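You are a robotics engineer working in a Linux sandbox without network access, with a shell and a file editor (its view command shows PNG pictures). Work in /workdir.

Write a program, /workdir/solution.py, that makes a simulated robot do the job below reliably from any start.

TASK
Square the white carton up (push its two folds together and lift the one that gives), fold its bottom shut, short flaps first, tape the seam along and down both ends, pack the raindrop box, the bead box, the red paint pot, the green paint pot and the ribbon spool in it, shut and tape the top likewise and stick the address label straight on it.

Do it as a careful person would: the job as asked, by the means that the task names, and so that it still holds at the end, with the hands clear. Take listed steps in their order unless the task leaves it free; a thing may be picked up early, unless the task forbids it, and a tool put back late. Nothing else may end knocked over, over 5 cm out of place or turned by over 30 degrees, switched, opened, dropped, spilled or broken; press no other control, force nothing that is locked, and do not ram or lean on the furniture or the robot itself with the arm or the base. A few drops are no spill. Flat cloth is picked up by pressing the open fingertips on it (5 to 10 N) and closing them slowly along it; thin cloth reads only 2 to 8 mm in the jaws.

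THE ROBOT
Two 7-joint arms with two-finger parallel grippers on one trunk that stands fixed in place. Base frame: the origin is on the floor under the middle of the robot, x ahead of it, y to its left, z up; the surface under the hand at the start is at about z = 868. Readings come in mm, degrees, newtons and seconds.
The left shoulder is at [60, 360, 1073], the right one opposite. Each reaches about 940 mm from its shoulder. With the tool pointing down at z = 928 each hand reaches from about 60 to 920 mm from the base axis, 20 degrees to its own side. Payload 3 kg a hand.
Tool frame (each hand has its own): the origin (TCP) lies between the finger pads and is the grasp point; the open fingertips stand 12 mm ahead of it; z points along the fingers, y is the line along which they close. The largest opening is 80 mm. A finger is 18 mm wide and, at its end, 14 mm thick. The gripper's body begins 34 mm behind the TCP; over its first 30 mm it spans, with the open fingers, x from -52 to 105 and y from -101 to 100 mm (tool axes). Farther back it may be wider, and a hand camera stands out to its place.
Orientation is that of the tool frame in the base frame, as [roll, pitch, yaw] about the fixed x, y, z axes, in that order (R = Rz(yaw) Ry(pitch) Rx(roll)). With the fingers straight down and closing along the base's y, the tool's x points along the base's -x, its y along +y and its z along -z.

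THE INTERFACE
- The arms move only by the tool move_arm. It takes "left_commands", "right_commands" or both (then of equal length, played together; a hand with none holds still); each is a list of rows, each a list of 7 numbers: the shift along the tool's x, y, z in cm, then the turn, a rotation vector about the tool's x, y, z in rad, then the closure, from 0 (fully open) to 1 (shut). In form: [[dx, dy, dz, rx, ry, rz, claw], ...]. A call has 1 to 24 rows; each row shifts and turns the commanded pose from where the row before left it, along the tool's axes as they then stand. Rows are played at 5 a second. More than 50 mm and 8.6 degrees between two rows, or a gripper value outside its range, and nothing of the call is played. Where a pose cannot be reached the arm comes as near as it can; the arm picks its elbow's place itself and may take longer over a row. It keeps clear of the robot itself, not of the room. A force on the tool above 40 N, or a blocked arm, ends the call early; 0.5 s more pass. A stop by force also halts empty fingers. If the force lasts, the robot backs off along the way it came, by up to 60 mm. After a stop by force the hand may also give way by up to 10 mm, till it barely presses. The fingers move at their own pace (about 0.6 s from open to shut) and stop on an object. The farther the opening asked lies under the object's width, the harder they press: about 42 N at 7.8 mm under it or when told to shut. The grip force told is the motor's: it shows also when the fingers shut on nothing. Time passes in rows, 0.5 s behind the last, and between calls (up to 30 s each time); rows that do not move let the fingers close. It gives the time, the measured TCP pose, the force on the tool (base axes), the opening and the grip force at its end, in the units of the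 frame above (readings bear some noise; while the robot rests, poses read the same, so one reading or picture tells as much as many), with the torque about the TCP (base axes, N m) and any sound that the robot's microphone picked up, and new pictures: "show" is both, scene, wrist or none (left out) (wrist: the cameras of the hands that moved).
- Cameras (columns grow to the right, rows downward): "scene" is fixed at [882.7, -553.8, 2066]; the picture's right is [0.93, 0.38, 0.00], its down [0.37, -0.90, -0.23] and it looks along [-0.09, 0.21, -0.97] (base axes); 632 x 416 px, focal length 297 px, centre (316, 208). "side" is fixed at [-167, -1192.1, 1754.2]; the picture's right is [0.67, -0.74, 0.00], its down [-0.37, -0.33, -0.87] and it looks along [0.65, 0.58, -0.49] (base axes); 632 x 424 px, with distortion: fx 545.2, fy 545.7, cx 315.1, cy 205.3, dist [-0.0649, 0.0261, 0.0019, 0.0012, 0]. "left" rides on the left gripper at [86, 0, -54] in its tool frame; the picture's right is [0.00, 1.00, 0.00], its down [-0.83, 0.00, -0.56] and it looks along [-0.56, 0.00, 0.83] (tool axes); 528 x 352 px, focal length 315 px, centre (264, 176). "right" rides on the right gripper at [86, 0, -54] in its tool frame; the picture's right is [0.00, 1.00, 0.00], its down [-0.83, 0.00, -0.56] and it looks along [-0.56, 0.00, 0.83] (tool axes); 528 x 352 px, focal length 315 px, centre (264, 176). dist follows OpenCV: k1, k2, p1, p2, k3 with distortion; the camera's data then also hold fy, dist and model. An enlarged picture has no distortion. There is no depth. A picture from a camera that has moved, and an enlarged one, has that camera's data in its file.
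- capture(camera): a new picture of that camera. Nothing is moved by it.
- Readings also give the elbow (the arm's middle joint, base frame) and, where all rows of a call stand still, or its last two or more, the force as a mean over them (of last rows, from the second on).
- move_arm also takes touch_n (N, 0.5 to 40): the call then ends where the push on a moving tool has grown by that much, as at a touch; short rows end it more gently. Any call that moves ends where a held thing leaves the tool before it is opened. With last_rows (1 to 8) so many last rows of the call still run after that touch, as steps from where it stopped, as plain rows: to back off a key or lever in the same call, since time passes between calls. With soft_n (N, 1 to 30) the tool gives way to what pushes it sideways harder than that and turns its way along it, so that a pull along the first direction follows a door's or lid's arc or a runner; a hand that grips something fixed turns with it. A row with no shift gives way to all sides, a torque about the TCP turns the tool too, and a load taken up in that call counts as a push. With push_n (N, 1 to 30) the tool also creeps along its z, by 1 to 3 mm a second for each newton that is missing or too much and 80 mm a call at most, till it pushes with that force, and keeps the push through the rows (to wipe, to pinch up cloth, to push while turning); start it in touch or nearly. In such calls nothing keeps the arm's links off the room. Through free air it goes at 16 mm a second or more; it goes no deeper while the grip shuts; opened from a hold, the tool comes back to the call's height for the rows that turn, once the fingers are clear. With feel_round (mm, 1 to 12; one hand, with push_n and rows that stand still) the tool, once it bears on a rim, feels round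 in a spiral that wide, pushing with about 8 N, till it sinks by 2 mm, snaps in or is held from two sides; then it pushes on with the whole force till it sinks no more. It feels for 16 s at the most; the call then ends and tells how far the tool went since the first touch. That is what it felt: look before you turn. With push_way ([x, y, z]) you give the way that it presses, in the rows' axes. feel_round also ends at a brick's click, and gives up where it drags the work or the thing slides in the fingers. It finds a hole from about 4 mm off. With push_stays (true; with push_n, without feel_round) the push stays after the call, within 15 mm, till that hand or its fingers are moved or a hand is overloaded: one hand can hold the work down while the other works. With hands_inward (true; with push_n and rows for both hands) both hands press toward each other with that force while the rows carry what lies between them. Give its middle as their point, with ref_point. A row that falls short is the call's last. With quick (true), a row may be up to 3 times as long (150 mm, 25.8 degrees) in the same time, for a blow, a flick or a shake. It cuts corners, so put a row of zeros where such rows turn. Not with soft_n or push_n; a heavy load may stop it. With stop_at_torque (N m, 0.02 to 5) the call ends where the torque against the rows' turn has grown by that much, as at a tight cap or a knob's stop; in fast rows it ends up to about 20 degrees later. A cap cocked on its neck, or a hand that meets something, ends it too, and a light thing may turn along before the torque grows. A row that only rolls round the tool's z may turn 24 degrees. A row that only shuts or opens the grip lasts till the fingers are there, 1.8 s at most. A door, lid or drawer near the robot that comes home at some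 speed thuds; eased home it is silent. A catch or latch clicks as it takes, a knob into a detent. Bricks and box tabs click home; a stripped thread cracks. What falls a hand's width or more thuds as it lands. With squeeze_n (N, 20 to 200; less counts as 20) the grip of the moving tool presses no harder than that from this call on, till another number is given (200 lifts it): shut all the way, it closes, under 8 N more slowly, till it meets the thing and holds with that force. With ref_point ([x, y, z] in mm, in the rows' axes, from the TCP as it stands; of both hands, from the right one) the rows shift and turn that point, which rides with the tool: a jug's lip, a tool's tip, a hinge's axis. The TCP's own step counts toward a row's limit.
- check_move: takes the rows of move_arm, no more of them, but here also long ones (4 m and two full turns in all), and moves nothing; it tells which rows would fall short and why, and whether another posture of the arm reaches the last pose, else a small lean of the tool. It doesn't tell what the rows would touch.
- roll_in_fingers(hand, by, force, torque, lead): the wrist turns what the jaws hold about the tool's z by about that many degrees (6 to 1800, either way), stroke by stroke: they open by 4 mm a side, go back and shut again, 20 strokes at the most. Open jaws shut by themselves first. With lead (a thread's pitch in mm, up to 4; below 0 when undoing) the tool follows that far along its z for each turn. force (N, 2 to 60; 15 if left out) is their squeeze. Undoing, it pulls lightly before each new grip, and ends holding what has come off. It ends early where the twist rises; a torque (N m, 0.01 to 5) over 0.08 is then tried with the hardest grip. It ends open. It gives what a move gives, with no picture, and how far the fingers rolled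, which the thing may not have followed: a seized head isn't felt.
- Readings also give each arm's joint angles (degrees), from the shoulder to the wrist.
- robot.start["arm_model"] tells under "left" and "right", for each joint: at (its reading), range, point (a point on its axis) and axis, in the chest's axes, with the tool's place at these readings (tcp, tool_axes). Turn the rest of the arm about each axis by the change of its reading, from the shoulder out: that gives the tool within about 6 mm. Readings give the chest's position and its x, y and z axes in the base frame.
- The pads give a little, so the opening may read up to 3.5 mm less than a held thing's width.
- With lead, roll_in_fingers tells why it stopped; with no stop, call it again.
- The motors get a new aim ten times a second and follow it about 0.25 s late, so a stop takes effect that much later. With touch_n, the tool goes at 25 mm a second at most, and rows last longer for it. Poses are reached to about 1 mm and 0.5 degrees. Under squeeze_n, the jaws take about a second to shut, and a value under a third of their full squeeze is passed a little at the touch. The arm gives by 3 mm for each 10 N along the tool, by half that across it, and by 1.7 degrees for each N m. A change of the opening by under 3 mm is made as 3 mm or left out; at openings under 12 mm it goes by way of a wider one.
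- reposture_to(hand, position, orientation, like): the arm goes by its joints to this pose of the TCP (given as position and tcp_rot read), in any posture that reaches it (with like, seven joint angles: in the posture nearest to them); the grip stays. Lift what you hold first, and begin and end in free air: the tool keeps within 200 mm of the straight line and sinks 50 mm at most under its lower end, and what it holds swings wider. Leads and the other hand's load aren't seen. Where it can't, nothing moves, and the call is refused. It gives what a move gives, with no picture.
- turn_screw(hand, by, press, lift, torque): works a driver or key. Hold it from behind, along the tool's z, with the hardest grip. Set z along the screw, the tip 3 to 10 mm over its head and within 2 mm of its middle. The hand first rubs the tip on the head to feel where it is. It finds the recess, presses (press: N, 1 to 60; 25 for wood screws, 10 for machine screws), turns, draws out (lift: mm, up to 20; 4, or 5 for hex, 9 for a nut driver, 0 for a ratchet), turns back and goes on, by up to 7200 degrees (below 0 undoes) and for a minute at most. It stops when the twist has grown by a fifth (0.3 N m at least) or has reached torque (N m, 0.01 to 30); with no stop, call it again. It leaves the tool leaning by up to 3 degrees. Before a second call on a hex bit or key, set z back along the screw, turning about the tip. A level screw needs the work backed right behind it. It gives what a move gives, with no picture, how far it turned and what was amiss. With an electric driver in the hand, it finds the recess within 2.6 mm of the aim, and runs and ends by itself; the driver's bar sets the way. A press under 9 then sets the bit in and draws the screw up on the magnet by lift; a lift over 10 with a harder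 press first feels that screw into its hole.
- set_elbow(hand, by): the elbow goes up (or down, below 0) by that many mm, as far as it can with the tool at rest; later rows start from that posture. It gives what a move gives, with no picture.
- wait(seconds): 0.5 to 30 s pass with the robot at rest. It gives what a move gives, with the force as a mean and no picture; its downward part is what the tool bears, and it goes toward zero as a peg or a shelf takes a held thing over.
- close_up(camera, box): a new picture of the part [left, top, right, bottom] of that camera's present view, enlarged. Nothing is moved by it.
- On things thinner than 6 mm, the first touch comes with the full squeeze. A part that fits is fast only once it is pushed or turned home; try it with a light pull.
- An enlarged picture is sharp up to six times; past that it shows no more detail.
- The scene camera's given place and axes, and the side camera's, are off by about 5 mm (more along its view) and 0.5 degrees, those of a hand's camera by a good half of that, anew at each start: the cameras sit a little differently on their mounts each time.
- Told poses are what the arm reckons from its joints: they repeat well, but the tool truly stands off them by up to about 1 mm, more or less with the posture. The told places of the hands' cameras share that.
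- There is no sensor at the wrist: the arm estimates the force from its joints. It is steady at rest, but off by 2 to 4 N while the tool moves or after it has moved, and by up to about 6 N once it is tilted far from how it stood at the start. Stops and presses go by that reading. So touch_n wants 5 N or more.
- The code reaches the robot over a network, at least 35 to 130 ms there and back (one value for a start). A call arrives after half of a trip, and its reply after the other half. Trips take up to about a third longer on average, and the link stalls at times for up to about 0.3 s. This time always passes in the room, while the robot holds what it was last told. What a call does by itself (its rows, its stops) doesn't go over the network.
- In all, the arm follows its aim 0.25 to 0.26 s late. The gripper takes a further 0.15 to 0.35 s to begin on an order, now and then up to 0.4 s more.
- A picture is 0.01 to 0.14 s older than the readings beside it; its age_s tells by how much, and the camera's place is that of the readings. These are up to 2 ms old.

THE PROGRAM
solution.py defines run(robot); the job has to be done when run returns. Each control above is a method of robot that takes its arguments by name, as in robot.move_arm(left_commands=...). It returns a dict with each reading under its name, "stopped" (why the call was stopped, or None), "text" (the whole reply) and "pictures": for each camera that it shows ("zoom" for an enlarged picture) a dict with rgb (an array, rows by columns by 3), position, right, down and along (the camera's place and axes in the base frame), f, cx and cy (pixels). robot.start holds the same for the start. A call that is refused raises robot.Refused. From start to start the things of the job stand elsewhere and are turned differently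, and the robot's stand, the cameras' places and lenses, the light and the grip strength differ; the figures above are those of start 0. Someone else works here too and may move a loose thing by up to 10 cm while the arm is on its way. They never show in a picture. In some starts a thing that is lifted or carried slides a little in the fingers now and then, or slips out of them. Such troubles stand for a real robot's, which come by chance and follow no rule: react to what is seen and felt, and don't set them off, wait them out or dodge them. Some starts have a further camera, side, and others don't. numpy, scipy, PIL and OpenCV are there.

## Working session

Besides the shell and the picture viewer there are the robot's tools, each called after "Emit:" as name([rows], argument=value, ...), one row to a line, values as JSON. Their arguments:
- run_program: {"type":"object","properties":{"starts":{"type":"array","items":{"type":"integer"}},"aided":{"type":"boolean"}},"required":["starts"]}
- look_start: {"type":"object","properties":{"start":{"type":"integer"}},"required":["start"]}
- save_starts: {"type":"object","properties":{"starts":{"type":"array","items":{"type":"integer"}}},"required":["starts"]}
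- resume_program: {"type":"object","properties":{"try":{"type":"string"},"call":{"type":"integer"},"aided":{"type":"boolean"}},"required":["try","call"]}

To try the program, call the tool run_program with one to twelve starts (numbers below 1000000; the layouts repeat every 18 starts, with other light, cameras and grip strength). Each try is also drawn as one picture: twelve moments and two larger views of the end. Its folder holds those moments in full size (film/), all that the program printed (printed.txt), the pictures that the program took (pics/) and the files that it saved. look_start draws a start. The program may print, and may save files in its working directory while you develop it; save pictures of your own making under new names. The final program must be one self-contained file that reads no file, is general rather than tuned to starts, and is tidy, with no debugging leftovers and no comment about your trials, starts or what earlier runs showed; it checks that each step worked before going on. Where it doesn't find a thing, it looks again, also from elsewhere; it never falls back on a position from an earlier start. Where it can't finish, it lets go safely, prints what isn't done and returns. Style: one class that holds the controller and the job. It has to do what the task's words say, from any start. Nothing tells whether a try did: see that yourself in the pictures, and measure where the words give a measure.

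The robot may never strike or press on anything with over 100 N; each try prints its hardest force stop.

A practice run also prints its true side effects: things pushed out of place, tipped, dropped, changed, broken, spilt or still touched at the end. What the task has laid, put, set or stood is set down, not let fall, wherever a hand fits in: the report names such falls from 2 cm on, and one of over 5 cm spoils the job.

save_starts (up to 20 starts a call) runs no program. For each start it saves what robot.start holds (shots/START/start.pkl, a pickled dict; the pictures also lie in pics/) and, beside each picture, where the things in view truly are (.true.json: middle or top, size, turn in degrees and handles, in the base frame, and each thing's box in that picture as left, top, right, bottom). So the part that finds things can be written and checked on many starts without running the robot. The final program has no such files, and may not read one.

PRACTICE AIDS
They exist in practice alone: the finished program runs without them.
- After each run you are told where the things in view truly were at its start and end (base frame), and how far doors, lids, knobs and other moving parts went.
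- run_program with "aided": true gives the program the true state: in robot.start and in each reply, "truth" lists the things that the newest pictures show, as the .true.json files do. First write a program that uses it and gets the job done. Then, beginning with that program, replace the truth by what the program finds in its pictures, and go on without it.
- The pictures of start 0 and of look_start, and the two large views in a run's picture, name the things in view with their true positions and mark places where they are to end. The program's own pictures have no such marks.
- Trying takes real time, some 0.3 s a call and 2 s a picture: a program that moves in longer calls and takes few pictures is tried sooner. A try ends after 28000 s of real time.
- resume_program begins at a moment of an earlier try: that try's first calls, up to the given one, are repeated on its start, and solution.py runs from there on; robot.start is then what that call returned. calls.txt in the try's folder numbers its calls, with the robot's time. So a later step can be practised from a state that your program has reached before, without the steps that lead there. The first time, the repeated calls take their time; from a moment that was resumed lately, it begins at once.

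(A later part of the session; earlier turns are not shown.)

```bash
cd /workdir; ls; ls dev
```

```text
__pycache__
dev
pics
runs
shots
solution.py
start0
summ.py
G
L
aid.py
b.py
e1.py
e10.py
e11.py
e12.py
e13.py
e14.py
e15.py
e16.py
e17.py
e18.py
e19.py
e2.py
e3.py
e4.py
e5.py
e6.py
e7.py
e8.py
e9.py
gun.py
gunmeas.py
handview.py
head.py
job.py
kin.py
lib.py
maps.py
mk.sh
sheet.py
st.py
stages.py
```

```bash
cd /workdir/dev; cat head.py
```

```text
"""Makes up a flat carton, packs five things in it, tapes it shut and labels it.

Lengths are in mm, angles in degrees, forces in N, all in the robot's base frame unless
they go through `at`, which takes the standing carton's frame: origin on the bench under
its middle, x along the seam away from the robot, y to the left, z up.
"""
import itertools
import math

import cv2
import numpy as np
from scipy import ndimage, optimize
from scipy.spatial.transform import Rotation

X, Y, Z = np.eye(3)


def vec(*values):
    return np.array(values, float)


def norm(v):
    return float(np.linalg.norm(v))


def turn(axis, degrees):
    return Rotation.from_rotvec(axis * math.radians(degrees)).as_matrix()


def sincos(degrees):
    return math.sin(math.radians(degrees)), math.cos(math.radians(degrees))


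def wrap(degrees, period=360):
    return (degrees + period / 2) % period - period / 2


def frame(z, x):
    """Tool orientation with the fingers along z and the camera on the side of x."""
    return np.column_stack([x, np.cross(z, x), z])


def down(yaw=0):
    """Fingers straight down; at yaw 0 the camera is on the robot's side."""
    return turn(Z, yaw) @ frame(-Z, -X)


def outline(middle, yaw, x0, x1, y0, y1):
    """Corners, seen from above, of a rectangle that is given in a turned frame."""
    corners = np.array([[x0, y0], [x1, y0], [x1, y1], [x0, y1]], float)
    return corners @ turn(Z, yaw)[:2, :2].T + middle[:2]


def gap(a, b):
    """Room between two rectangles; below zero where they overlap."""
    sides = np.array([a[1] - a[0], a[3] - a[0], b[1] - b[0], b[3] - b[0]])
    sides /= np.linalg.norm(sides, axis=1, keepdims=True)
    pa, pb = a @ sides.T, b @ sides.T
    return float(np.maximum(pa.min(0) - pb.max(0), pb.min(0) - pa.max(0)).max())


BENCH = 868.0
HANDS = ("left", "right")
SIDE = {"left": 1, "right": -1}
SHOULDER = {"left": vec(60, 360, 1073), "right": vec(60, -360, 1073)}
TIP = 12                # from the TCP to the fingertips

HALF_LONG, HALF_WIDE = 118.5, 103.5     # the squared carton's outer faces from its middle
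SHORT_HINGE, LONG_HINGE = 116.7, 101.7  # the flaps' hinges from its middle
FLAP = 100
TOP_UPTURNED, TOP_UPRIGHT = 192, 93.8   # height of the long flaps' hinges
FLOOR = 7.5                             # height of the upright carton's inside
PINCH = 157                             # height at which the lying tube is pinched
FLAT = (-146, 146, -315, 115)           # the flat carton about its front wall's middle

GUN_GRIP = vec(-42, -15, 0)             # gun's frame: x to its nose, y to its roll's side
GUN_ROLLER = vec(142, -48, 0)
GUN_ROLL = vec(37, 11, 0)
ROLLER = 12

# name: (width, length, height, round)
THINGS = {"raindrop box": (50, 80, 32, False), "bead box": (45, 60, 35, False),
          "red paint pot": (40, 40, 45, True), "green paint pot": (40, 40, 45, True),
          "ribbon spool": (48, 48, 26, True)}


def spare(hand, p, along=-Z):
    """How much farther the arm could stretch with its TCP at p and its fingers along that way."""
    wrist = p - 207 * along - SHOULDER[hand]
    ahead = float(wrist @ along)
    return 715 - math.hypot(ahead, norm(wrist - ahead * along) - 88)


class Stuck(Exception):
    """A step did not work and the job cannot go on."""


class Packer:
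    def __init__(self, robot):
        self.robot = robot
        self.reply = robot.start
        self.aim = {hand: self.pose(hand) for hand in HANDS}
        self.opening = {hand: self.width(hand) for hand in HANDS}
        self.heard = ""
        self.edge = None        # x of the bench's front edge
        self.flat = None        # places are (point, yaw)
        self.gun = None
        self.label = None
        self.things = {}        # those still on the bench
        self.squaring = None    # where the carton is squared up, taped and packed
        self.station = None
        self.packing = None
        self.carton = None
        self.top = None

    # ------------------------------------------------------------------ moving

    def pose(self, hand):
        angles = self.reply[hand + "_tcp_rot"]
        return (vec(*self.reply[hand + "_position"]),
                Rotation.from_euler("xyz", angles, degrees=True).as_matrix())

    def force(self, hand):
        return vec(*self.reply[hand + "_ft_force"])

    def width(self, hand):
        return self.reply[hand + "_gripper_width"]

    def rows(self, ways, mm, deg):
        """Cuts way points (position, orientation, opening; None keeps) into rows."""
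        now = {hand: (*self.aim[hand], self.opening[hand]) for hand in ways}
        rows = {hand: [] for hand in ways}
        ends = {hand: [] for hand in ways}
        for i in range(max(map(len, ways.values()))):
            legs = {}
            for hand, way in ways.items():
                asked = tuple(way[min(i, len(way) - 1)]) + (None, None)
                goal = tuple(old if new is None else new for old, new in zip(now[hand], asked))
                twist = Rotation.from_matrix(now[hand][1].T @ goal[1]).as_rotvec()
                legs[hand] = goal, goal[0] - now[hand][0], twist
            count = max(max(math.ceil(norm(shift) / mm - 1e-6), 1,
                            math.ceil(math.degrees(norm(twist)) / deg - 1e-6))
                        for _, shift, twist in legs.values())
            for hand, (goal, shift, twist) in legs.items():
                p, R, _ = now[hand]
                for _ in range(count):
                    step = R.T @ shift / count / 10
                    rows[hand].append([*map(float, step), *map(float, twist / count),
                                       float(np.clip(1 - goal[2] / 80, 0, 1))])
                    p, R = p + shift / count, R @ Rotation.from_rotvec(twist / count).as_matrix()
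                    ends[hand].append((p, R, goal[2]))
                now[hand] = goal
        return rows, ends

    def move(self, mm=40, deg=8, options=None, **ways):
        """Leads one hand or both through way points; tells whether they got there."""
        rows, ends = self.rows(ways, mm, deg)
        count = len(next(iter(rows.values())))
        for first in range(0, count, 24):
            commands = {hand + "_commands": rows[hand][first:first + 24] for hand in ways}
            self.reply = self.robot.move_arm(**commands, **(options or {}))
            self.heard += self.reply.get("heard") or ""
            failed = bool(self.reply["stopped"]) or "short by" in self.reply["text"]
            for hand in ways:
                p, R, self.opening[hand] = ends[hand][min(first + 24, count) - 1]
                self.aim[hand] = self.pose(hand) if failed else (p, R)
            if failed:
                return False
        return True

    def must(self, mm=40, deg=8, **ways):
        if not self.move(mm, deg, **ways):
            raise Stuck(self.reply["stopped"] or "a place is out of reach")

    def shift(self, mm=40, **steps):
        self.must(mm, **{hand: [(self.aim[hand][0] + step,)] for hand, step in steps.items()})

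    def settle(self, *hands):
        """In free air: takes the measured poses as the commanded ones."""
        for hand in hands:
            self.aim[hand] = self.pose(hand)

    def jaws(self, hand, opening):
        self.must(**{hand: [(None, None, opening)] * 4})

    def reaches(self, hand, way):
        rows = self.rows({hand: way}, 400, 80)[0][hand]
        try:
            answer = self.robot.check_move(**{hand + "_commands": rows[:24]})
        except self.robot.Refused:
            return False
        return not answer.get(hand + " hand would fall short")

    def feel(self, hand, way, newtons, limit, step=1.5):
        """Creeps along `way` till the push has grown by `newtons`; tells how far it went."""
        before, gone = self.force(hand), 0
        while gone < limit:
            self.shift(**{hand: way * step})
            gone += step
            if (before - self.force(hand)) @ way >= newtons:
                return gone
        return None

    def heading(self, hand):
        """Yaw of a hand that points down, unwound by the wrist's last joint."""
        p, R = self.aim[hand]
        arm = p - SHOULDER[hand]
        wound = math.degrees(math.atan2(arm[1], arm[0]))
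        wound += SIDE[hand] * self.reply[hand + "_joint angles"][6]
        return wound + wrap(math.degrees(math.atan2(-R[0, 1], R[1, 1])) - wound)

    def unwound(self, hand, p, yaw):
        """The same yaw within the wrist's range at p, and the room left to its ends."""
        arm = p - SHOULDER[hand]
        middle = math.degrees(math.atan2(arm[1], arm[0])) - SIDE[hand] * 45
        return middle + wrap(yaw - middle), 164 - abs(wrap(yaw - middle))

    def swing(self, hand, p, yaw, opening=None):
        """Way points to p, with the fingers down, turning the way that the wrist can."""
        start, first = self.aim[hand][0], self.heading(hand)
        last = self.unwound(hand, p, yaw)[0]
        parts = max(1, math.ceil(abs(last - first) / 75))
        return [(start + (p - start) * k / parts, down(first + (last - first) * k / parts), opening)
                for k in range(1, parts + 1)]

    def park(self, *hands):
        """Takes hands that are above everything aside, into a plain posture."""
        for hand in hands:
            home = vec(400, 400 * SIDE[hand], 1230)
            start = self.aim[hand][0]
            if norm(start - home) < 5:
                continue
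            if start[2] < 1150:
                self.move(**{hand: [(vec(start[0], start[1], 1160),)]})
            self.move(**{hand: self.swing(hand, home, 0)})
            try:
                self.reply = self.robot.reposture_to(
                    hand=hand, position=home.tolist(), orientation=[180.0, 0.0, 180.0],
                    like=[-5.0, -35.0, 0.0, 130.0, 0.0, 75.0, -5.0])
            except self.robot.Refused:
                pass
            self.settle(hand)

    def at(self, x, y, z, R=None, opening=None, back=0):
        """Way point in the carton's frame, z from the long flaps' hinges."""
        middle, yaw = self.carton
        M = turn(Z, yaw)
        p = vec(middle[0], middle[1], BENCH + self.top) + M @ vec(x, y, z)
        if R is None:
            return p
        return p - back * (M @ R)[:, 2], M @ R, opening
```

```bash
cd /workdir/dev; cat job.py
```

```text
    # ---------------------------------------------------------------- planning

    def feeder_outline(self):
        return outline(*self.label, -60, 82, -61, 61)

    def thing_outline(self, name):
        width, length = THINGS[name][:2]
        return outline(*self.things[name], -length / 2, length / 2, -width / 2, width / 2)

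    def choose_places(self):
        """Where the carton is squared up, taped and packed, clear of the rest and in reach."""
        feeder = self.feeder_outline()
        roll = self.gun[0] + turn(Z, self.gun[1]) @ GUN_ROLL
        behind_gun = outline(vec(self.edge + 385, roll[1]), 0, 0, 200, -300, 150)

        def room(place):
            middle, yaw = vec(place[0], place[1], BENCH), place[2]
            M = turn(Z, yaw)
            body = outline(middle, yaw, -HALF_LONG, HALF_LONG, -HALF_WIDE, HALF_WIDE)
            arm = middle - SHOULDER["right"]
            self.rooms = rooms = [
                body[:, 0].min() - self.edge + 10,
                gap(body, feeder) - 20,
                gap(outline(middle, yaw, 0, 200, -35, 35), feeder) - 10,
                gap(outline(middle, yaw, 100, 260, -280, 0), behind_gun),
                body[:, 1].min() - roll[1] - 260,
                spare("left", middle + M @ vec(40, LONG_HINGE, 300)) - 10,
                spare("right", middle + M @ vec(190, 0, 320), M @ Y) - 10,
                norm((arm + M @ vec(-275, -207, 0))[:2]) - 310,
                2 * (yaw + 22 - math.degrees(math.atan2(arm[1], arm[0])))]
            return min(*rooms, 25) - abs(yaw) / 10 - place[1] / 50

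        x, y, yaw = best = max(itertools.product(np.arange(120, 280, 8) + self.edge, range(-290, -60, 10),
                                                 range(-6, 28, 3)), key=room)
        room(best)
        self.station = vec(x, y, BENCH), yaw

        def rightmost(x, z, least):
            """The farthest place to the right, from `least` on, that the left hand has in reach."""
            return next(y for y in np.arange(least, 300, 5) if spare("left", vec(x, y, BENCH + z)) > 15)

        x = self.edge + 128
        self.packing = vec(x, rightmost(x, 240, y - 50) + 50, BENCH), 0
        x = self.edge + 100
        self.squaring = vec(x, rightmost(x, 190, roll[1] + 142 - FLAT[2] + 135) - 135, BENCH), 0

    # ------------------------------------------------------------ small things

    def hand_room(self, p, yaw, opening, obstacles):
        """Room round a hand that points down with its TCP at p; obstacles: (outline, top)."""
        reach = opening / 2
        parts = [((-9, 9, reach, reach + 15), -TIP), ((-9, 9, -reach - 15, -reach), -TIP),
                 ((-11, 11, -reach - 26, reach + 26), 14), ((-20, 20, -101, 101), 34),
                 ((20, 52, -17, 17), 43), ((-110, -20, -13, 13), 48), ((-50, 50, -50, 50), 105)]
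        return min([gap(outline(p, yaw, *box), shape) for box, height in parts
                    for shape, top in obstacles if top + 3 > p[2] + height], default=99)

    def obstacles(self, but=None):
        found = [(self.feeder_outline(), BENCH + 77)]
        found += [(self.thing_outline(name), BENCH + THINGS[name][2])
                  for name in self.things if name != but]
        if self.carton is not None:
            found.append((outline(*self.carton, -HALF_LONG, HALF_LONG, -HALF_WIDE, HALF_WIDE),
                          BENCH + 200))
        return found

    def choose_grasp(self, name, hands, off_centre=0):
        """The roomiest grasp: hand, TCP, yaw, and the thing's width between the jaws."""
        width, length, height, is_round = THINGS[name]
        middle, lie = self.things[name]
        turns = range(0, 360, 15) if is_round else (0, 180, 90, 270) if length < 70 else (0, 180)
        obstacles, options = self.obstacles(but=name), []
        for hand, by in itertools.product(hands, turns):
            yaw, across = lie + by, by % 180 == 0 or is_round
            p = middle - turn(Z, yaw) @ X * (off_centre if across else off_centre / 2)
            p[2] = BENCH + max(height - 9, 17)
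            span = width if across else length
            leftmost = outline(p, yaw, -110, 52, -101, 101)[:, 1].max()
            score = (min(self.hand_room(p, yaw, span + 16, obstacles), 14)
                     + min(spare(hand, p + 110 * Z) - 10, 0) / 2
                     + min(self.unwound(hand, p, yaw)[1] - 40, 0) / 3
                     - max(leftmost - 380, 0) / 10 - (0 if across else 5)
                     - abs(wrap(yaw)) / 200 - norm(p - SHOULDER[hand]) / 200)
            options.append((score, hand, p, yaw, span))
        return max(options, key=lambda option: option[0])[1:]

    def take(self, name, hands, clear, off_centre=0):
        """Picks a thing up to the height `clear`; tells the hand and the TCP's height on it."""
        for _ in range(4):
            hand = self.choose_grasp(name, hands, off_centre)[0]
            self.park(*(other for other in HANDS if other != hand))
            self.look_at_thing(name, hand, clear)
            _, p, yaw, span = self.choose_grasp(name, (hand,), off_centre)
            way = self.swing(hand, vec(p[0], p[1], max(clear, self.aim[hand][0][2] - 80)), yaw, span + 16)
            if not self.move(**{hand: way + [(p + 60 * Z,)]}):
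                continue
            self.settle(hand)
            if self.confirm_thing(name, hand) and self.move(
                    mm=12, options={"touch_n": 14}, **{hand: [(p, down(yaw))]}):
                self.jaws(hand, span - 9)
                self.move(mm=20, **{hand: [(vec(p[0], p[1], clear),)]})
                if abs(self.width(hand) - span) < 6:
                    return hand, p[2] - BENCH, span
                self.move(**{hand: [(p + 3 * Z,)]})
                self.jaws(hand, 80)
            self.move(**{hand: [(vec(*self.aim[hand][0][:2], clear),)]})
            self.settle(hand)
        raise Stuck(f"could not pick up the {name}")

    def set_down(self, hand, p, span):
        """Lowers what the hand holds to p, or till it bears, and lets go."""
        self.must(mm=20, **{hand: [(p + 14 * Z,)]})
        self.feel(hand, -Z, 3, 15, step=2.5)
        self.jaws(hand, min(span + 10, 80))

    def free_spot(self, name, hand, zones):
        """A place and yaw where a thing can wait and the left hand can pick it up again."""
        obstacles = self.obstacles(but=name)
        width, length = THINGS[name][:2]

        def worth(place):
            p, yaw = vec(place[0], place[1], BENCH + 20), place[2]
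            shape = outline(p, yaw, -length / 2, length / 2, -width / 2, width / 2)
            reach = min(spare("left", p + 215 * Z), spare(hand, p + 110 * Z))
            return (min(min(gap(shape, other) for other, _ in obstacles), 40)
                    + min(self.hand_room(p, yaw, width + 16, obstacles), 15)
                    + 5 * min(reach - 10, 0) + 5 * min(gap(shape, zones[0]) - 10, 0)
                    - 25 * (min(gap(shape, zone) for zone in zones) < 8)
                    - max(outline(p, yaw, -110, 52, -101, 101)[:, 1].max() - 390, 0) / 2
                    - abs(place[1] - 150) / 50)

        x, y, yaw = max(itertools.product(np.arange(55, 300, 16) + self.edge, range(-100, 340, 16), (0, -90)),
                        key=worth)
        return vec(x, y, BENCH), yaw

    def clear_bench(self):
        """Moves the things that lie where the carton is to be worked on, or out of reach."""
        zones = [outline(*self.flat, -160, 160, -330, 130), outline(*self.squaring, -170, 170, -340, 165),
                 outline(*self.station, -175, 230, -200, 175), outline(*self.packing, -135, 135, -150, 165),
                 outline(vec(self.edge + 120, self.station[0][1]), 0, -170, 170, -170, 170)]
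        for name in sorted(self.things, key=lambda n: -self.things[n][0][1]):
            for _ in range(3):
                if (min(gap(self.thing_outline(name), zone) for zone in zones) > 0
                        and spare("left", self.things[name][0] + 135 * Z) > 5):
                    break
                hand, height, span = self.take(name, HANDS, BENCH + 125)
                spot, yaw = self.free_spot(name, hand, zones)
                self.must(**{hand: self.swing(hand, spot + 125 * Z, yaw)})
                self.set_down(hand, spot + height * Z, span)
                self.shift(**{hand: 100 * Z})
                self.things[name] = spot, yaw + (0 if span == THINGS[name][0] else 90)
        self.park(*HANDS)

    # ------------------------------------------------------------- squaring up

    def slide_flat(self):
        """Slides the flat carton under the fingertips to where both hands reach its folds."""
        goal = self.squaring[0]
        for _ in range(5):
            self.find_flat()
            middle, yaw = self.flat
            if norm((middle - goal)[:2]) < 12 and abs(yaw) < 2.5:
                return
            start = middle + turn(Z, yaw) @ vec(0, -100, 0)
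            end = goal + vec(0, -100, 0)
            start[2] = end[2] = BENCH + 15 + TIP
            self.must(right=self.swing("right", start + 120 * Z, yaw, 80) + [(start + 8 * Z,)])
            if self.feel("right", -Z, 6, 16, step=1) is None:
                raise Stuck("the flat carton is not under the hand")
            end[2] = self.aim["right"][0][2]
            self.must(mm=10, deg=2, right=[(end, down())])
            self.shift(right=100 * Z)
        raise Stuck("could not slide the flat carton into place")

    def square_up(self):
        """Pushes the folds together, lifts the right one, and takes the tube between the hands."""
        middle, yaw = self.flat
        M = turn(Z, yaw)

        def at(y, z, R=None, opening=None):
            return vec(middle[0], middle[1], BENCH) + M @ vec(0, y, z), None if R is None else M @ R, opening

        straddle = turn(X, 10) @ down()
        self.must(left=self.swing("left", at(FLAT[3] + 20, 130)[0], yaw - 90, 40))
        self.must(right=self.swing("right", at(FLAT[2] + 26, 130)[0], yaw, 80))
        self.must(mm=20, left=[at(FLAT[3] + 20, 60), at(FLAT[3] + 20, 15.5)],
                  right=[at(FLAT[2] + 26, 60, straddle), at(FLAT[2] + 26, 23.2)])
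        if not self.squeeze(M @ Y, 24, 32):
            raise Stuck("the flat carton's folds were not felt")
        touch = {hand: (M.T @ (self.pose(hand)[0] - middle))[1] for hand in HANDS}
        give = {hand: (M.T @ (self.aim[hand][0] - middle))[1] - touch[hand] for hand in HANDS}

        def lift(*angles):
            """From 64 degrees on the wall bears on the left hand's housing, which goes along."""
            ways = {"left": [], "right": []}
            for angle in angles:
                s, c = sincos(angle)
                share = np.interp(angle, (10, 20, 50, 70), (1, 0.6, 0.3, 0.1))
                lean = np.interp(angle, (10, 55), (0, 10))
                along = 76 * (vec(*sincos(max(angle, 64))) - sincos(64))
                ways["left"].append(at(touch["left"] + share * give["left"] + lean * 0.3 - along[1],
                                       15.5 + lean * 0.4 + along[0], turn(X, -lean) @ down(-90)))
                ways["right"].append(at(touch["right"] + share * give["right"] + 200 * (1 - c),
                                        16 + 200 * s - min(angle / 20, 2)))
            self.must(mm=8, **ways)

        lift(5, 10)
        lift(20, 30, 40, 50)
        self.check_raised()
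        lift(60, 70)
        lift(80, 86)
        if self.feel("right", -Z, 6, 14, step=1) is None:
            raise Stuck("the carton did not come up")
        wall = touch["right"] - 37 + 190
        far = wall + 2 * HALF_LONG
        self.must(mm=10, left=[at(far + 65, 40)])
        self.must(left=[at(far + 110, 190, down(-90)), at(far + 125, 190, down(), 62),
                        at(far + 50, PINCH, frame(-Y, -X))])
        self.must(mm=8, left=[at(far + TIP + 1, PINCH)])

        def swung(tilt, opening, z):
            """The right hand turns level while its outer finger keeps the wall up."""
            R = turn(X, tilt) @ down()
            corner = R @ vec(0, -opening / 2, TIP)
            return at(wall - 1 - corner[1] - max(tilt - 90, 0) / 4, z - corner[2], R, opening)

        self.must(mm=8, deg=5, right=[swung(*pose) for pose in (
            (25, 70, 191), (45, 45, 190), (70, 28, 190), (97, 28, 190), (97, 14, 188), (97, 0, 186),
            (97, 0, 186), (90, 0, 186), (90, 20, 167), (90, 40, 147), (90, 62, PINCH - 31), (90, 62, PINCH - 31))])
        if not self.squeeze(M @ Y, 7, 14):
            raise Stuck("the squared carton was not felt between the hands")

    def squeeze(self, across, newtons, limit):
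        """Brings the hands together till they press with that force."""
        def push():
            return (self.force("left") - self.force("right")) @ across / 2

        before, gone = push(), 0
        while gone < limit:
            missing = newtons - (push() - before)
            if missing <= 0:
                return True
            step = float(np.clip(missing * 0.16, 0.5, 2))
            self.shift(left=-across * step, right=across * step)
            gone += step
        return False

    def carry(self, middle, yaw, roll, tilt=0, mm=25):
        """Moves what is pinched between the hands; at roll 0 their cameras are on top."""
        half = self.pinch_half
        ways = {}
        for hand in HANDS:
            R = turn(Z, yaw) @ turn(Y, roll) @ frame(-SIDE[hand] * Y, Z) @ turn(Y, -tilt)
            tip = middle + turn(Z, yaw) @ Y * SIDE[hand] * (half + 9 * abs(sincos(tilt)[0]))
            ways[hand] = [(tip - TIP * R[:, 2], R)]
        self.must(mm=mm, deg=6, **ways)

    def pinch_middle(self):
        tips = [self.aim[hand][0] + TIP * self.aim[hand][1][:, 2] for hand in HANDS]
        return (tips[0] + tips[1]) / 2, norm(tips[0] - tips[1]) / 2

    def lower_pinched(self, across):
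        """Sets what is pinched down on the bench and draws the hands back."""
        before = self.force("left")[2] + self.force("right")[2]
        for _ in range(14):
            self.shift(left=-1.5 * Z, right=-1.5 * Z)
            if self.force("left")[2] + self.force("right")[2] - before > 5:
                break
        self.shift(mm=3, left=9 * across, right=-9 * across)
        self.shift(left=50 * across + 30 * Z, right=-50 * across + 30 * Z)

    def stand_up(self):
        """Stands the tube on its top flaps, and bends it past square once so that it stays."""
        middle, self.pinch_half = self.pinch_middle()
        goal = vec(self.edge + 120, self.station[0][1], BENCH)
        held = goal + vec(PINCH - HALF_WIDE, 0, 146 + 9)
        self.carry(vec(middle[0], middle[1], held[2] + 110), self.flat[1], -90)
        self.carry(held + 110 * Z, 0, 0)
        self.carry(held, 0, 0)
        bends = [sincos(angle) for angle in (10, 20, 30, 40, 30, 20, 10, 0)]
        self.must(mm=15, **{hand: [(self.aim[hand][0] + SHORT_HINGE * vec((side - 1) * s, side * (c - 1), 0),)
                                   for s, c in bends] for hand, side in SIDE.items()})
        self.lower_pinched(Y)
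        self.carton, self.top = (goal, 90), TOP_UPTURNED
        self.park(*HANDS)

    def flap_grip(self, hand, radius=76, splay=0, lift=0, opening=None, skew=0):
        """Way point for jaws round that hand's long flap, bent outward by `splay`."""
        side = SIDE[hand]
        (s, c), (ahead, aside) = sincos(splay), sincos(skew)
        R = turn(X, -side * splay) @ down(-90 - 90 * side)
        return self.at(side * (40 - LONG_HINGE * ahead), side * (LONG_HINGE * aside + radius * s),
                       radius * c + lift, R, opening)

    def carry_by_flaps(self, goal, goal_yaw):
        """Takes the open carton by both long flaps, which keeps it square, and sets it there."""
        for _ in range(3):
            self.find_carton(0)
            middle, yaw = self.carton
            for hand in HANDS:
                p = self.flap_grip(hand, 135)[0]
                self.must(**{hand: self.swing(hand, p, yaw - 90 - 90 * SIDE[hand], 44)})
            self.must(mm=15, **{hand: [self.flap_grip(hand)] for hand in HANDS})
            self.must(**{hand: [(None, None, 0)] * 5 for hand in HANDS})
            if all(self.width(hand) > 1.5 for hand in HANDS):
                break
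            self.must(**{hand: [(None, None, 44)] * 4 + [self.flap_grip(hand, 135)] for hand in HANDS})
            self.park(*HANDS)
        else:
            raise Stuck("could not take the carton by its flaps")
        self.shift(mm=4, left=12 * Z, right=12 * Z)
        ways = {hand: [] for hand in HANDS}
        for k in np.linspace(0, 1, 10)[1:]:
            self.carton = middle + (goal - middle) * k ** 2, yaw + (goal_yaw - yaw) * k
            for hand in HANDS:
                ways[hand].append(self.flap_grip(hand, lift=12))
        self.must(mm=15, deg=4, **ways)
        if self.top == TOP_UPTURNED:
            self.train_creases()
        self.must(mm=4, **{hand: [self.flap_grip(hand, lift=-1)] for hand in HANDS})

    def train_creases(self):
        """Folds the tube nearly flat the other way, after which it springs back to square."""
        poses = [(splay, 0) for splay in (9, 18, 26)] + [(26, skew) for skew in range(16, 81, 16)]
        self.must(mm=15, deg=5, **{hand: [self.flap_grip(hand, splay=splay, lift=12, skew=skew)
                                          for splay, skew in poses + poses[-2::-1] + [(0, 0)]] for hand in HANDS})

    def splay_flaps(self):
        """Bends the held flaps outward, which makes room for the hands, and lets go."""
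        self.must(deg=7, **{hand: [self.flap_grip(hand, splay=angle, lift=-1) for angle in (13, 26, 40, 28, 17)]
                            + [(None, None, 44)] * 4 + [self.flap_grip(hand, 140, 17)] for hand in HANDS})

    # ----------------------------------------------------------------- folding

    def on_long_flap(self, hand, angle, x, radius=72, off=0, tilt=None):
        """Way point for shut fingers on the outside of that hand's long flap."""
        side = SIDE[hand]
        s, c = sincos(angle)
        R = turn(X, -side * (90 - (np.clip(angle, 10, 55) if tilt is None else tilt))) @ down()
        return self.at(x, side * (LONG_HINGE - radius * s + (4 + off) * c),
                       radius * c + (4 + off) * s, R, 0, back=TIP)

    def fold_short_flaps(self):
        """Bears on each short flap's edge, so that the carton stays, and leads it in; holds both."""
        R = turn(X, 20) @ down(-90)

        self.park("left")
        self.must(right=self.swing("right", self.at(-90, -90, 145), self.carton[1] - 90, 0))
        for end in (-1, 1):
            def on_edge(angle, lift):
                s, c = sincos(angle)
                return self.at(end * (SHORT_HINGE + 4 - (FLAP + 2) * s), 0, FLAP * c + lift, R, 0, back=TIP)

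            self.must(mm=25, right=[on_edge(0, 20), on_edge(0, 3)])
            gone = self.feel("right", -Z, 3, 9, step=1)
            if gone is None:
                raise Stuck("a short flap was not felt")
            self.must(mm=9, right=[on_edge(angle, 3 - gone) for angle in (10, 20, 30, 45, 60, 75, 90, 103)])
            self.must(mm=20, right=[on_edge(angle, lift) for angle, lift in ((80, 0), (60, 0), (45, 5), (45, 50))])
        self.must(right=[self.at(0, 0, 115, R, 80, back=TIP)] * 3 + [self.at(0, 0, 80, R, back=TIP)])
        self.must(mm=8, right=[self.at(0, 0, 40, R, back=TIP), self.at(0, 0, 10, R, 56, back=TIP),
                               self.at(0, 2, 0, turn(X, 28) @ down(-90), back=TIP)])

    def fold_long_flaps(self):
        """Folds the left long flap over the short ones while they are held, then the right."""
        def flap(hand, angles, **how):
            return [self.on_long_flap(hand, angle, -60 if hand == "left" else 20, **how) for angle in angles]

        start = flap("left", [-20], off=50)[0]
        self.must(left=[(start[0] + 130 * Z, start[1], 0), start] + flap("left", [-20], off=10))
        self.press(left=flap("left", (0, 15, 30, 45, 60)))
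        R = turn(X, 28) @ down(-90)
        self.must(mm=15, right=[self.at(0, -30, 70, R), self.at(0, -50, 160, R, 0)])
        self.press(left=flap("left", (75, 90)))
        start = flap("right", [-20], off=50)[0]
        self.must(right=[self.at(0, -200, 170, turn(X, 28) @ down()), (start[0] + 60 * Z, start[1])]
                  + flap("right", [-20], off=10))
        self.press(right=flap("right", (0, 20, 40, 60, 75, 90), radius=60))
        self.must(mm=10, left=flap("left", (75, 60)) + flap("left", [40], off=80),
                  right=flap("right", (75, 60), radius=60) + flap("right", [40], off=80))

    def press(self, **ways):
        """Goes through way points one by one and gives up where a flap resists."""
        (hand, way), = ways.items()
        before = self.force(hand)
        for point in way:
            self.must(mm=8, **{hand: [point]})
            if norm(self.force(hand) - before) > 22:
                raise Stuck("a flap is jammed")

    # ------------------------------------------------------------------ taping

    def hold_flaps(self):
        """The left hand presses both long flaps flat at the seam's near end."""
        R = turn(Y, -30) @ down()
        self.must(left=[self.at(-85, 0, 130, R, 80, back=TIP)] * 3 + [self.at(-85, 0, 82, R, 80, back=TIP)])
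        self.must(mm=8, left=[self.at(-85, 0, z, R, opening, back=TIP)
                              for z, opening in ((60, 75), (40, 56), (20, 46), (8, 44), (0.5, 44))])

    def take_gun(self):
        for _ in range(3):
            self.find_gun()
            middle, yaw = self.gun
            p = middle + turn(Z, yaw) @ GUN_GRIP
            self.must(right=self.swing("right", p + 90 * Z, yaw, 52))
            if self.move(mm=15, options={"touch_n": 10}, right=[(p,)]):
                self.jaws("right", 0)
                if abs(self.width("right") - 22) < 3:
                    self.shift(mm=20, right=120 * Z)
                    return
                self.jaws("right", 52)
            self.shift(right=120 * Z)
            self.settle("right")
        raise Stuck("could not pick up the tape gun")

    def put_gun_back(self):
        middle, yaw = self.gun
        p = middle + turn(Z, yaw) @ GUN_GRIP
        self.must(mm=30, right=[(p + 250 * Z, down(yaw)), (p + 12 * Z,)])
        self.feel("right", -Z, 5, 16, step=2)
        self.jaws("right", 52)
        self.shift(right=120 * Z)

    def roller_at(self, x, z, slope):
        """Way point that puts the gun's roller there; at slope 90 its nose points down."""
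        s, c = sincos(slope)
        nose, roll = vec(c, 0, -s), vec(s, 0, c)
        G = np.column_stack([nose, roll, np.cross(nose, roll)])
        return self.at(*(vec(x, 0, z) + G @ (GUN_GRIP - GUN_ROLLER)), G @ down(), 0)

    def roll_tape(self):
        """Up the far end, along the seam, down the near end, and off."""
        along = turn(Z, self.carton[1]) @ X
        low = -58
        start = self.roller_at(HALF_LONG + 32, 60, 92)
        self.must(mm=30, right=[(self.aim["right"][0] + 200 * Z,), start])
        self.must(mm=20, right=[self.roller_at(HALF_LONG + 32, low, 92), self.roller_at(HALF_LONG + 24, low, 92)])
        free = self.force("right")
        gone = self.feel("right", -along, 5.5, 36, step=2)
        if gone is None:
            raise Stuck("the tape gun did not meet the carton")
        x = HALF_LONG + 24 - gone
        self.heard = ""
        self.must(mm=6, right=[self.roller_at(x, 0, 92), self.roller_at(x + 2, 8, 92),
                               self.roller_at(x - 3, 16, 92), self.roller_at(HALF_LONG - 10, 17, 90)])
        z = 17 - (self.feel("right", -Z, 7, 16) or 0)

        def along_top(stops, z):
            for x, slope in stops:
                self.must(mm=8, deg=3, right=[self.roller_at(x, z, slope)])
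                z += float(np.clip((self.force("right")[2] - free[2] - 8) * 0.3, -2, 2))
            return z

        z = along_top(((85, 85), (55, 80), (20, 80), (-20, 80)), z)
        if "rip" not in self.heard:
            raise Stuck("the tape did not stick")
        self.shift(left=15 * Z)
        self.must(left=[self.at(-90, 100, 50, turn(Y, -30) @ down(), 0),
                        self.on_long_flap("left", 90, 0, 30, off=20, tilt=45),
                        self.on_long_flap("left", 90, 0, 30, off=6, tilt=45)])
        self.feel("left", -Z, 18, 14)
        z = along_top(((-40, 68), (-60, 56), (-80, 46), (-100, 40), (-HALF_LONG + 4, 38)), z)
        x = -HALF_LONG - ROLLER - 5
        self.must(mm=5, deg=3, right=[self.roller_at(-HALF_LONG - 8, z + 2, 36), self.roller_at(x, 2, 34),
                                      self.roller_at(x, -10, 32)])
        x += self.feel("right", along, 6, 24) or 0
        self.must(mm=6, right=[self.roller_at(x, low, 32)])
        self.cut_tape(x, low)

    def cut_tape(self, x, z):
        for slope in (40, 46, 52, 58, 64):
            self.must(mm=6, deg=3, right=[self.roller_at(x - 3, z, slope)])
        self.must(mm=8, right=[self.roller_at(x - 30, z, 64)])
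```

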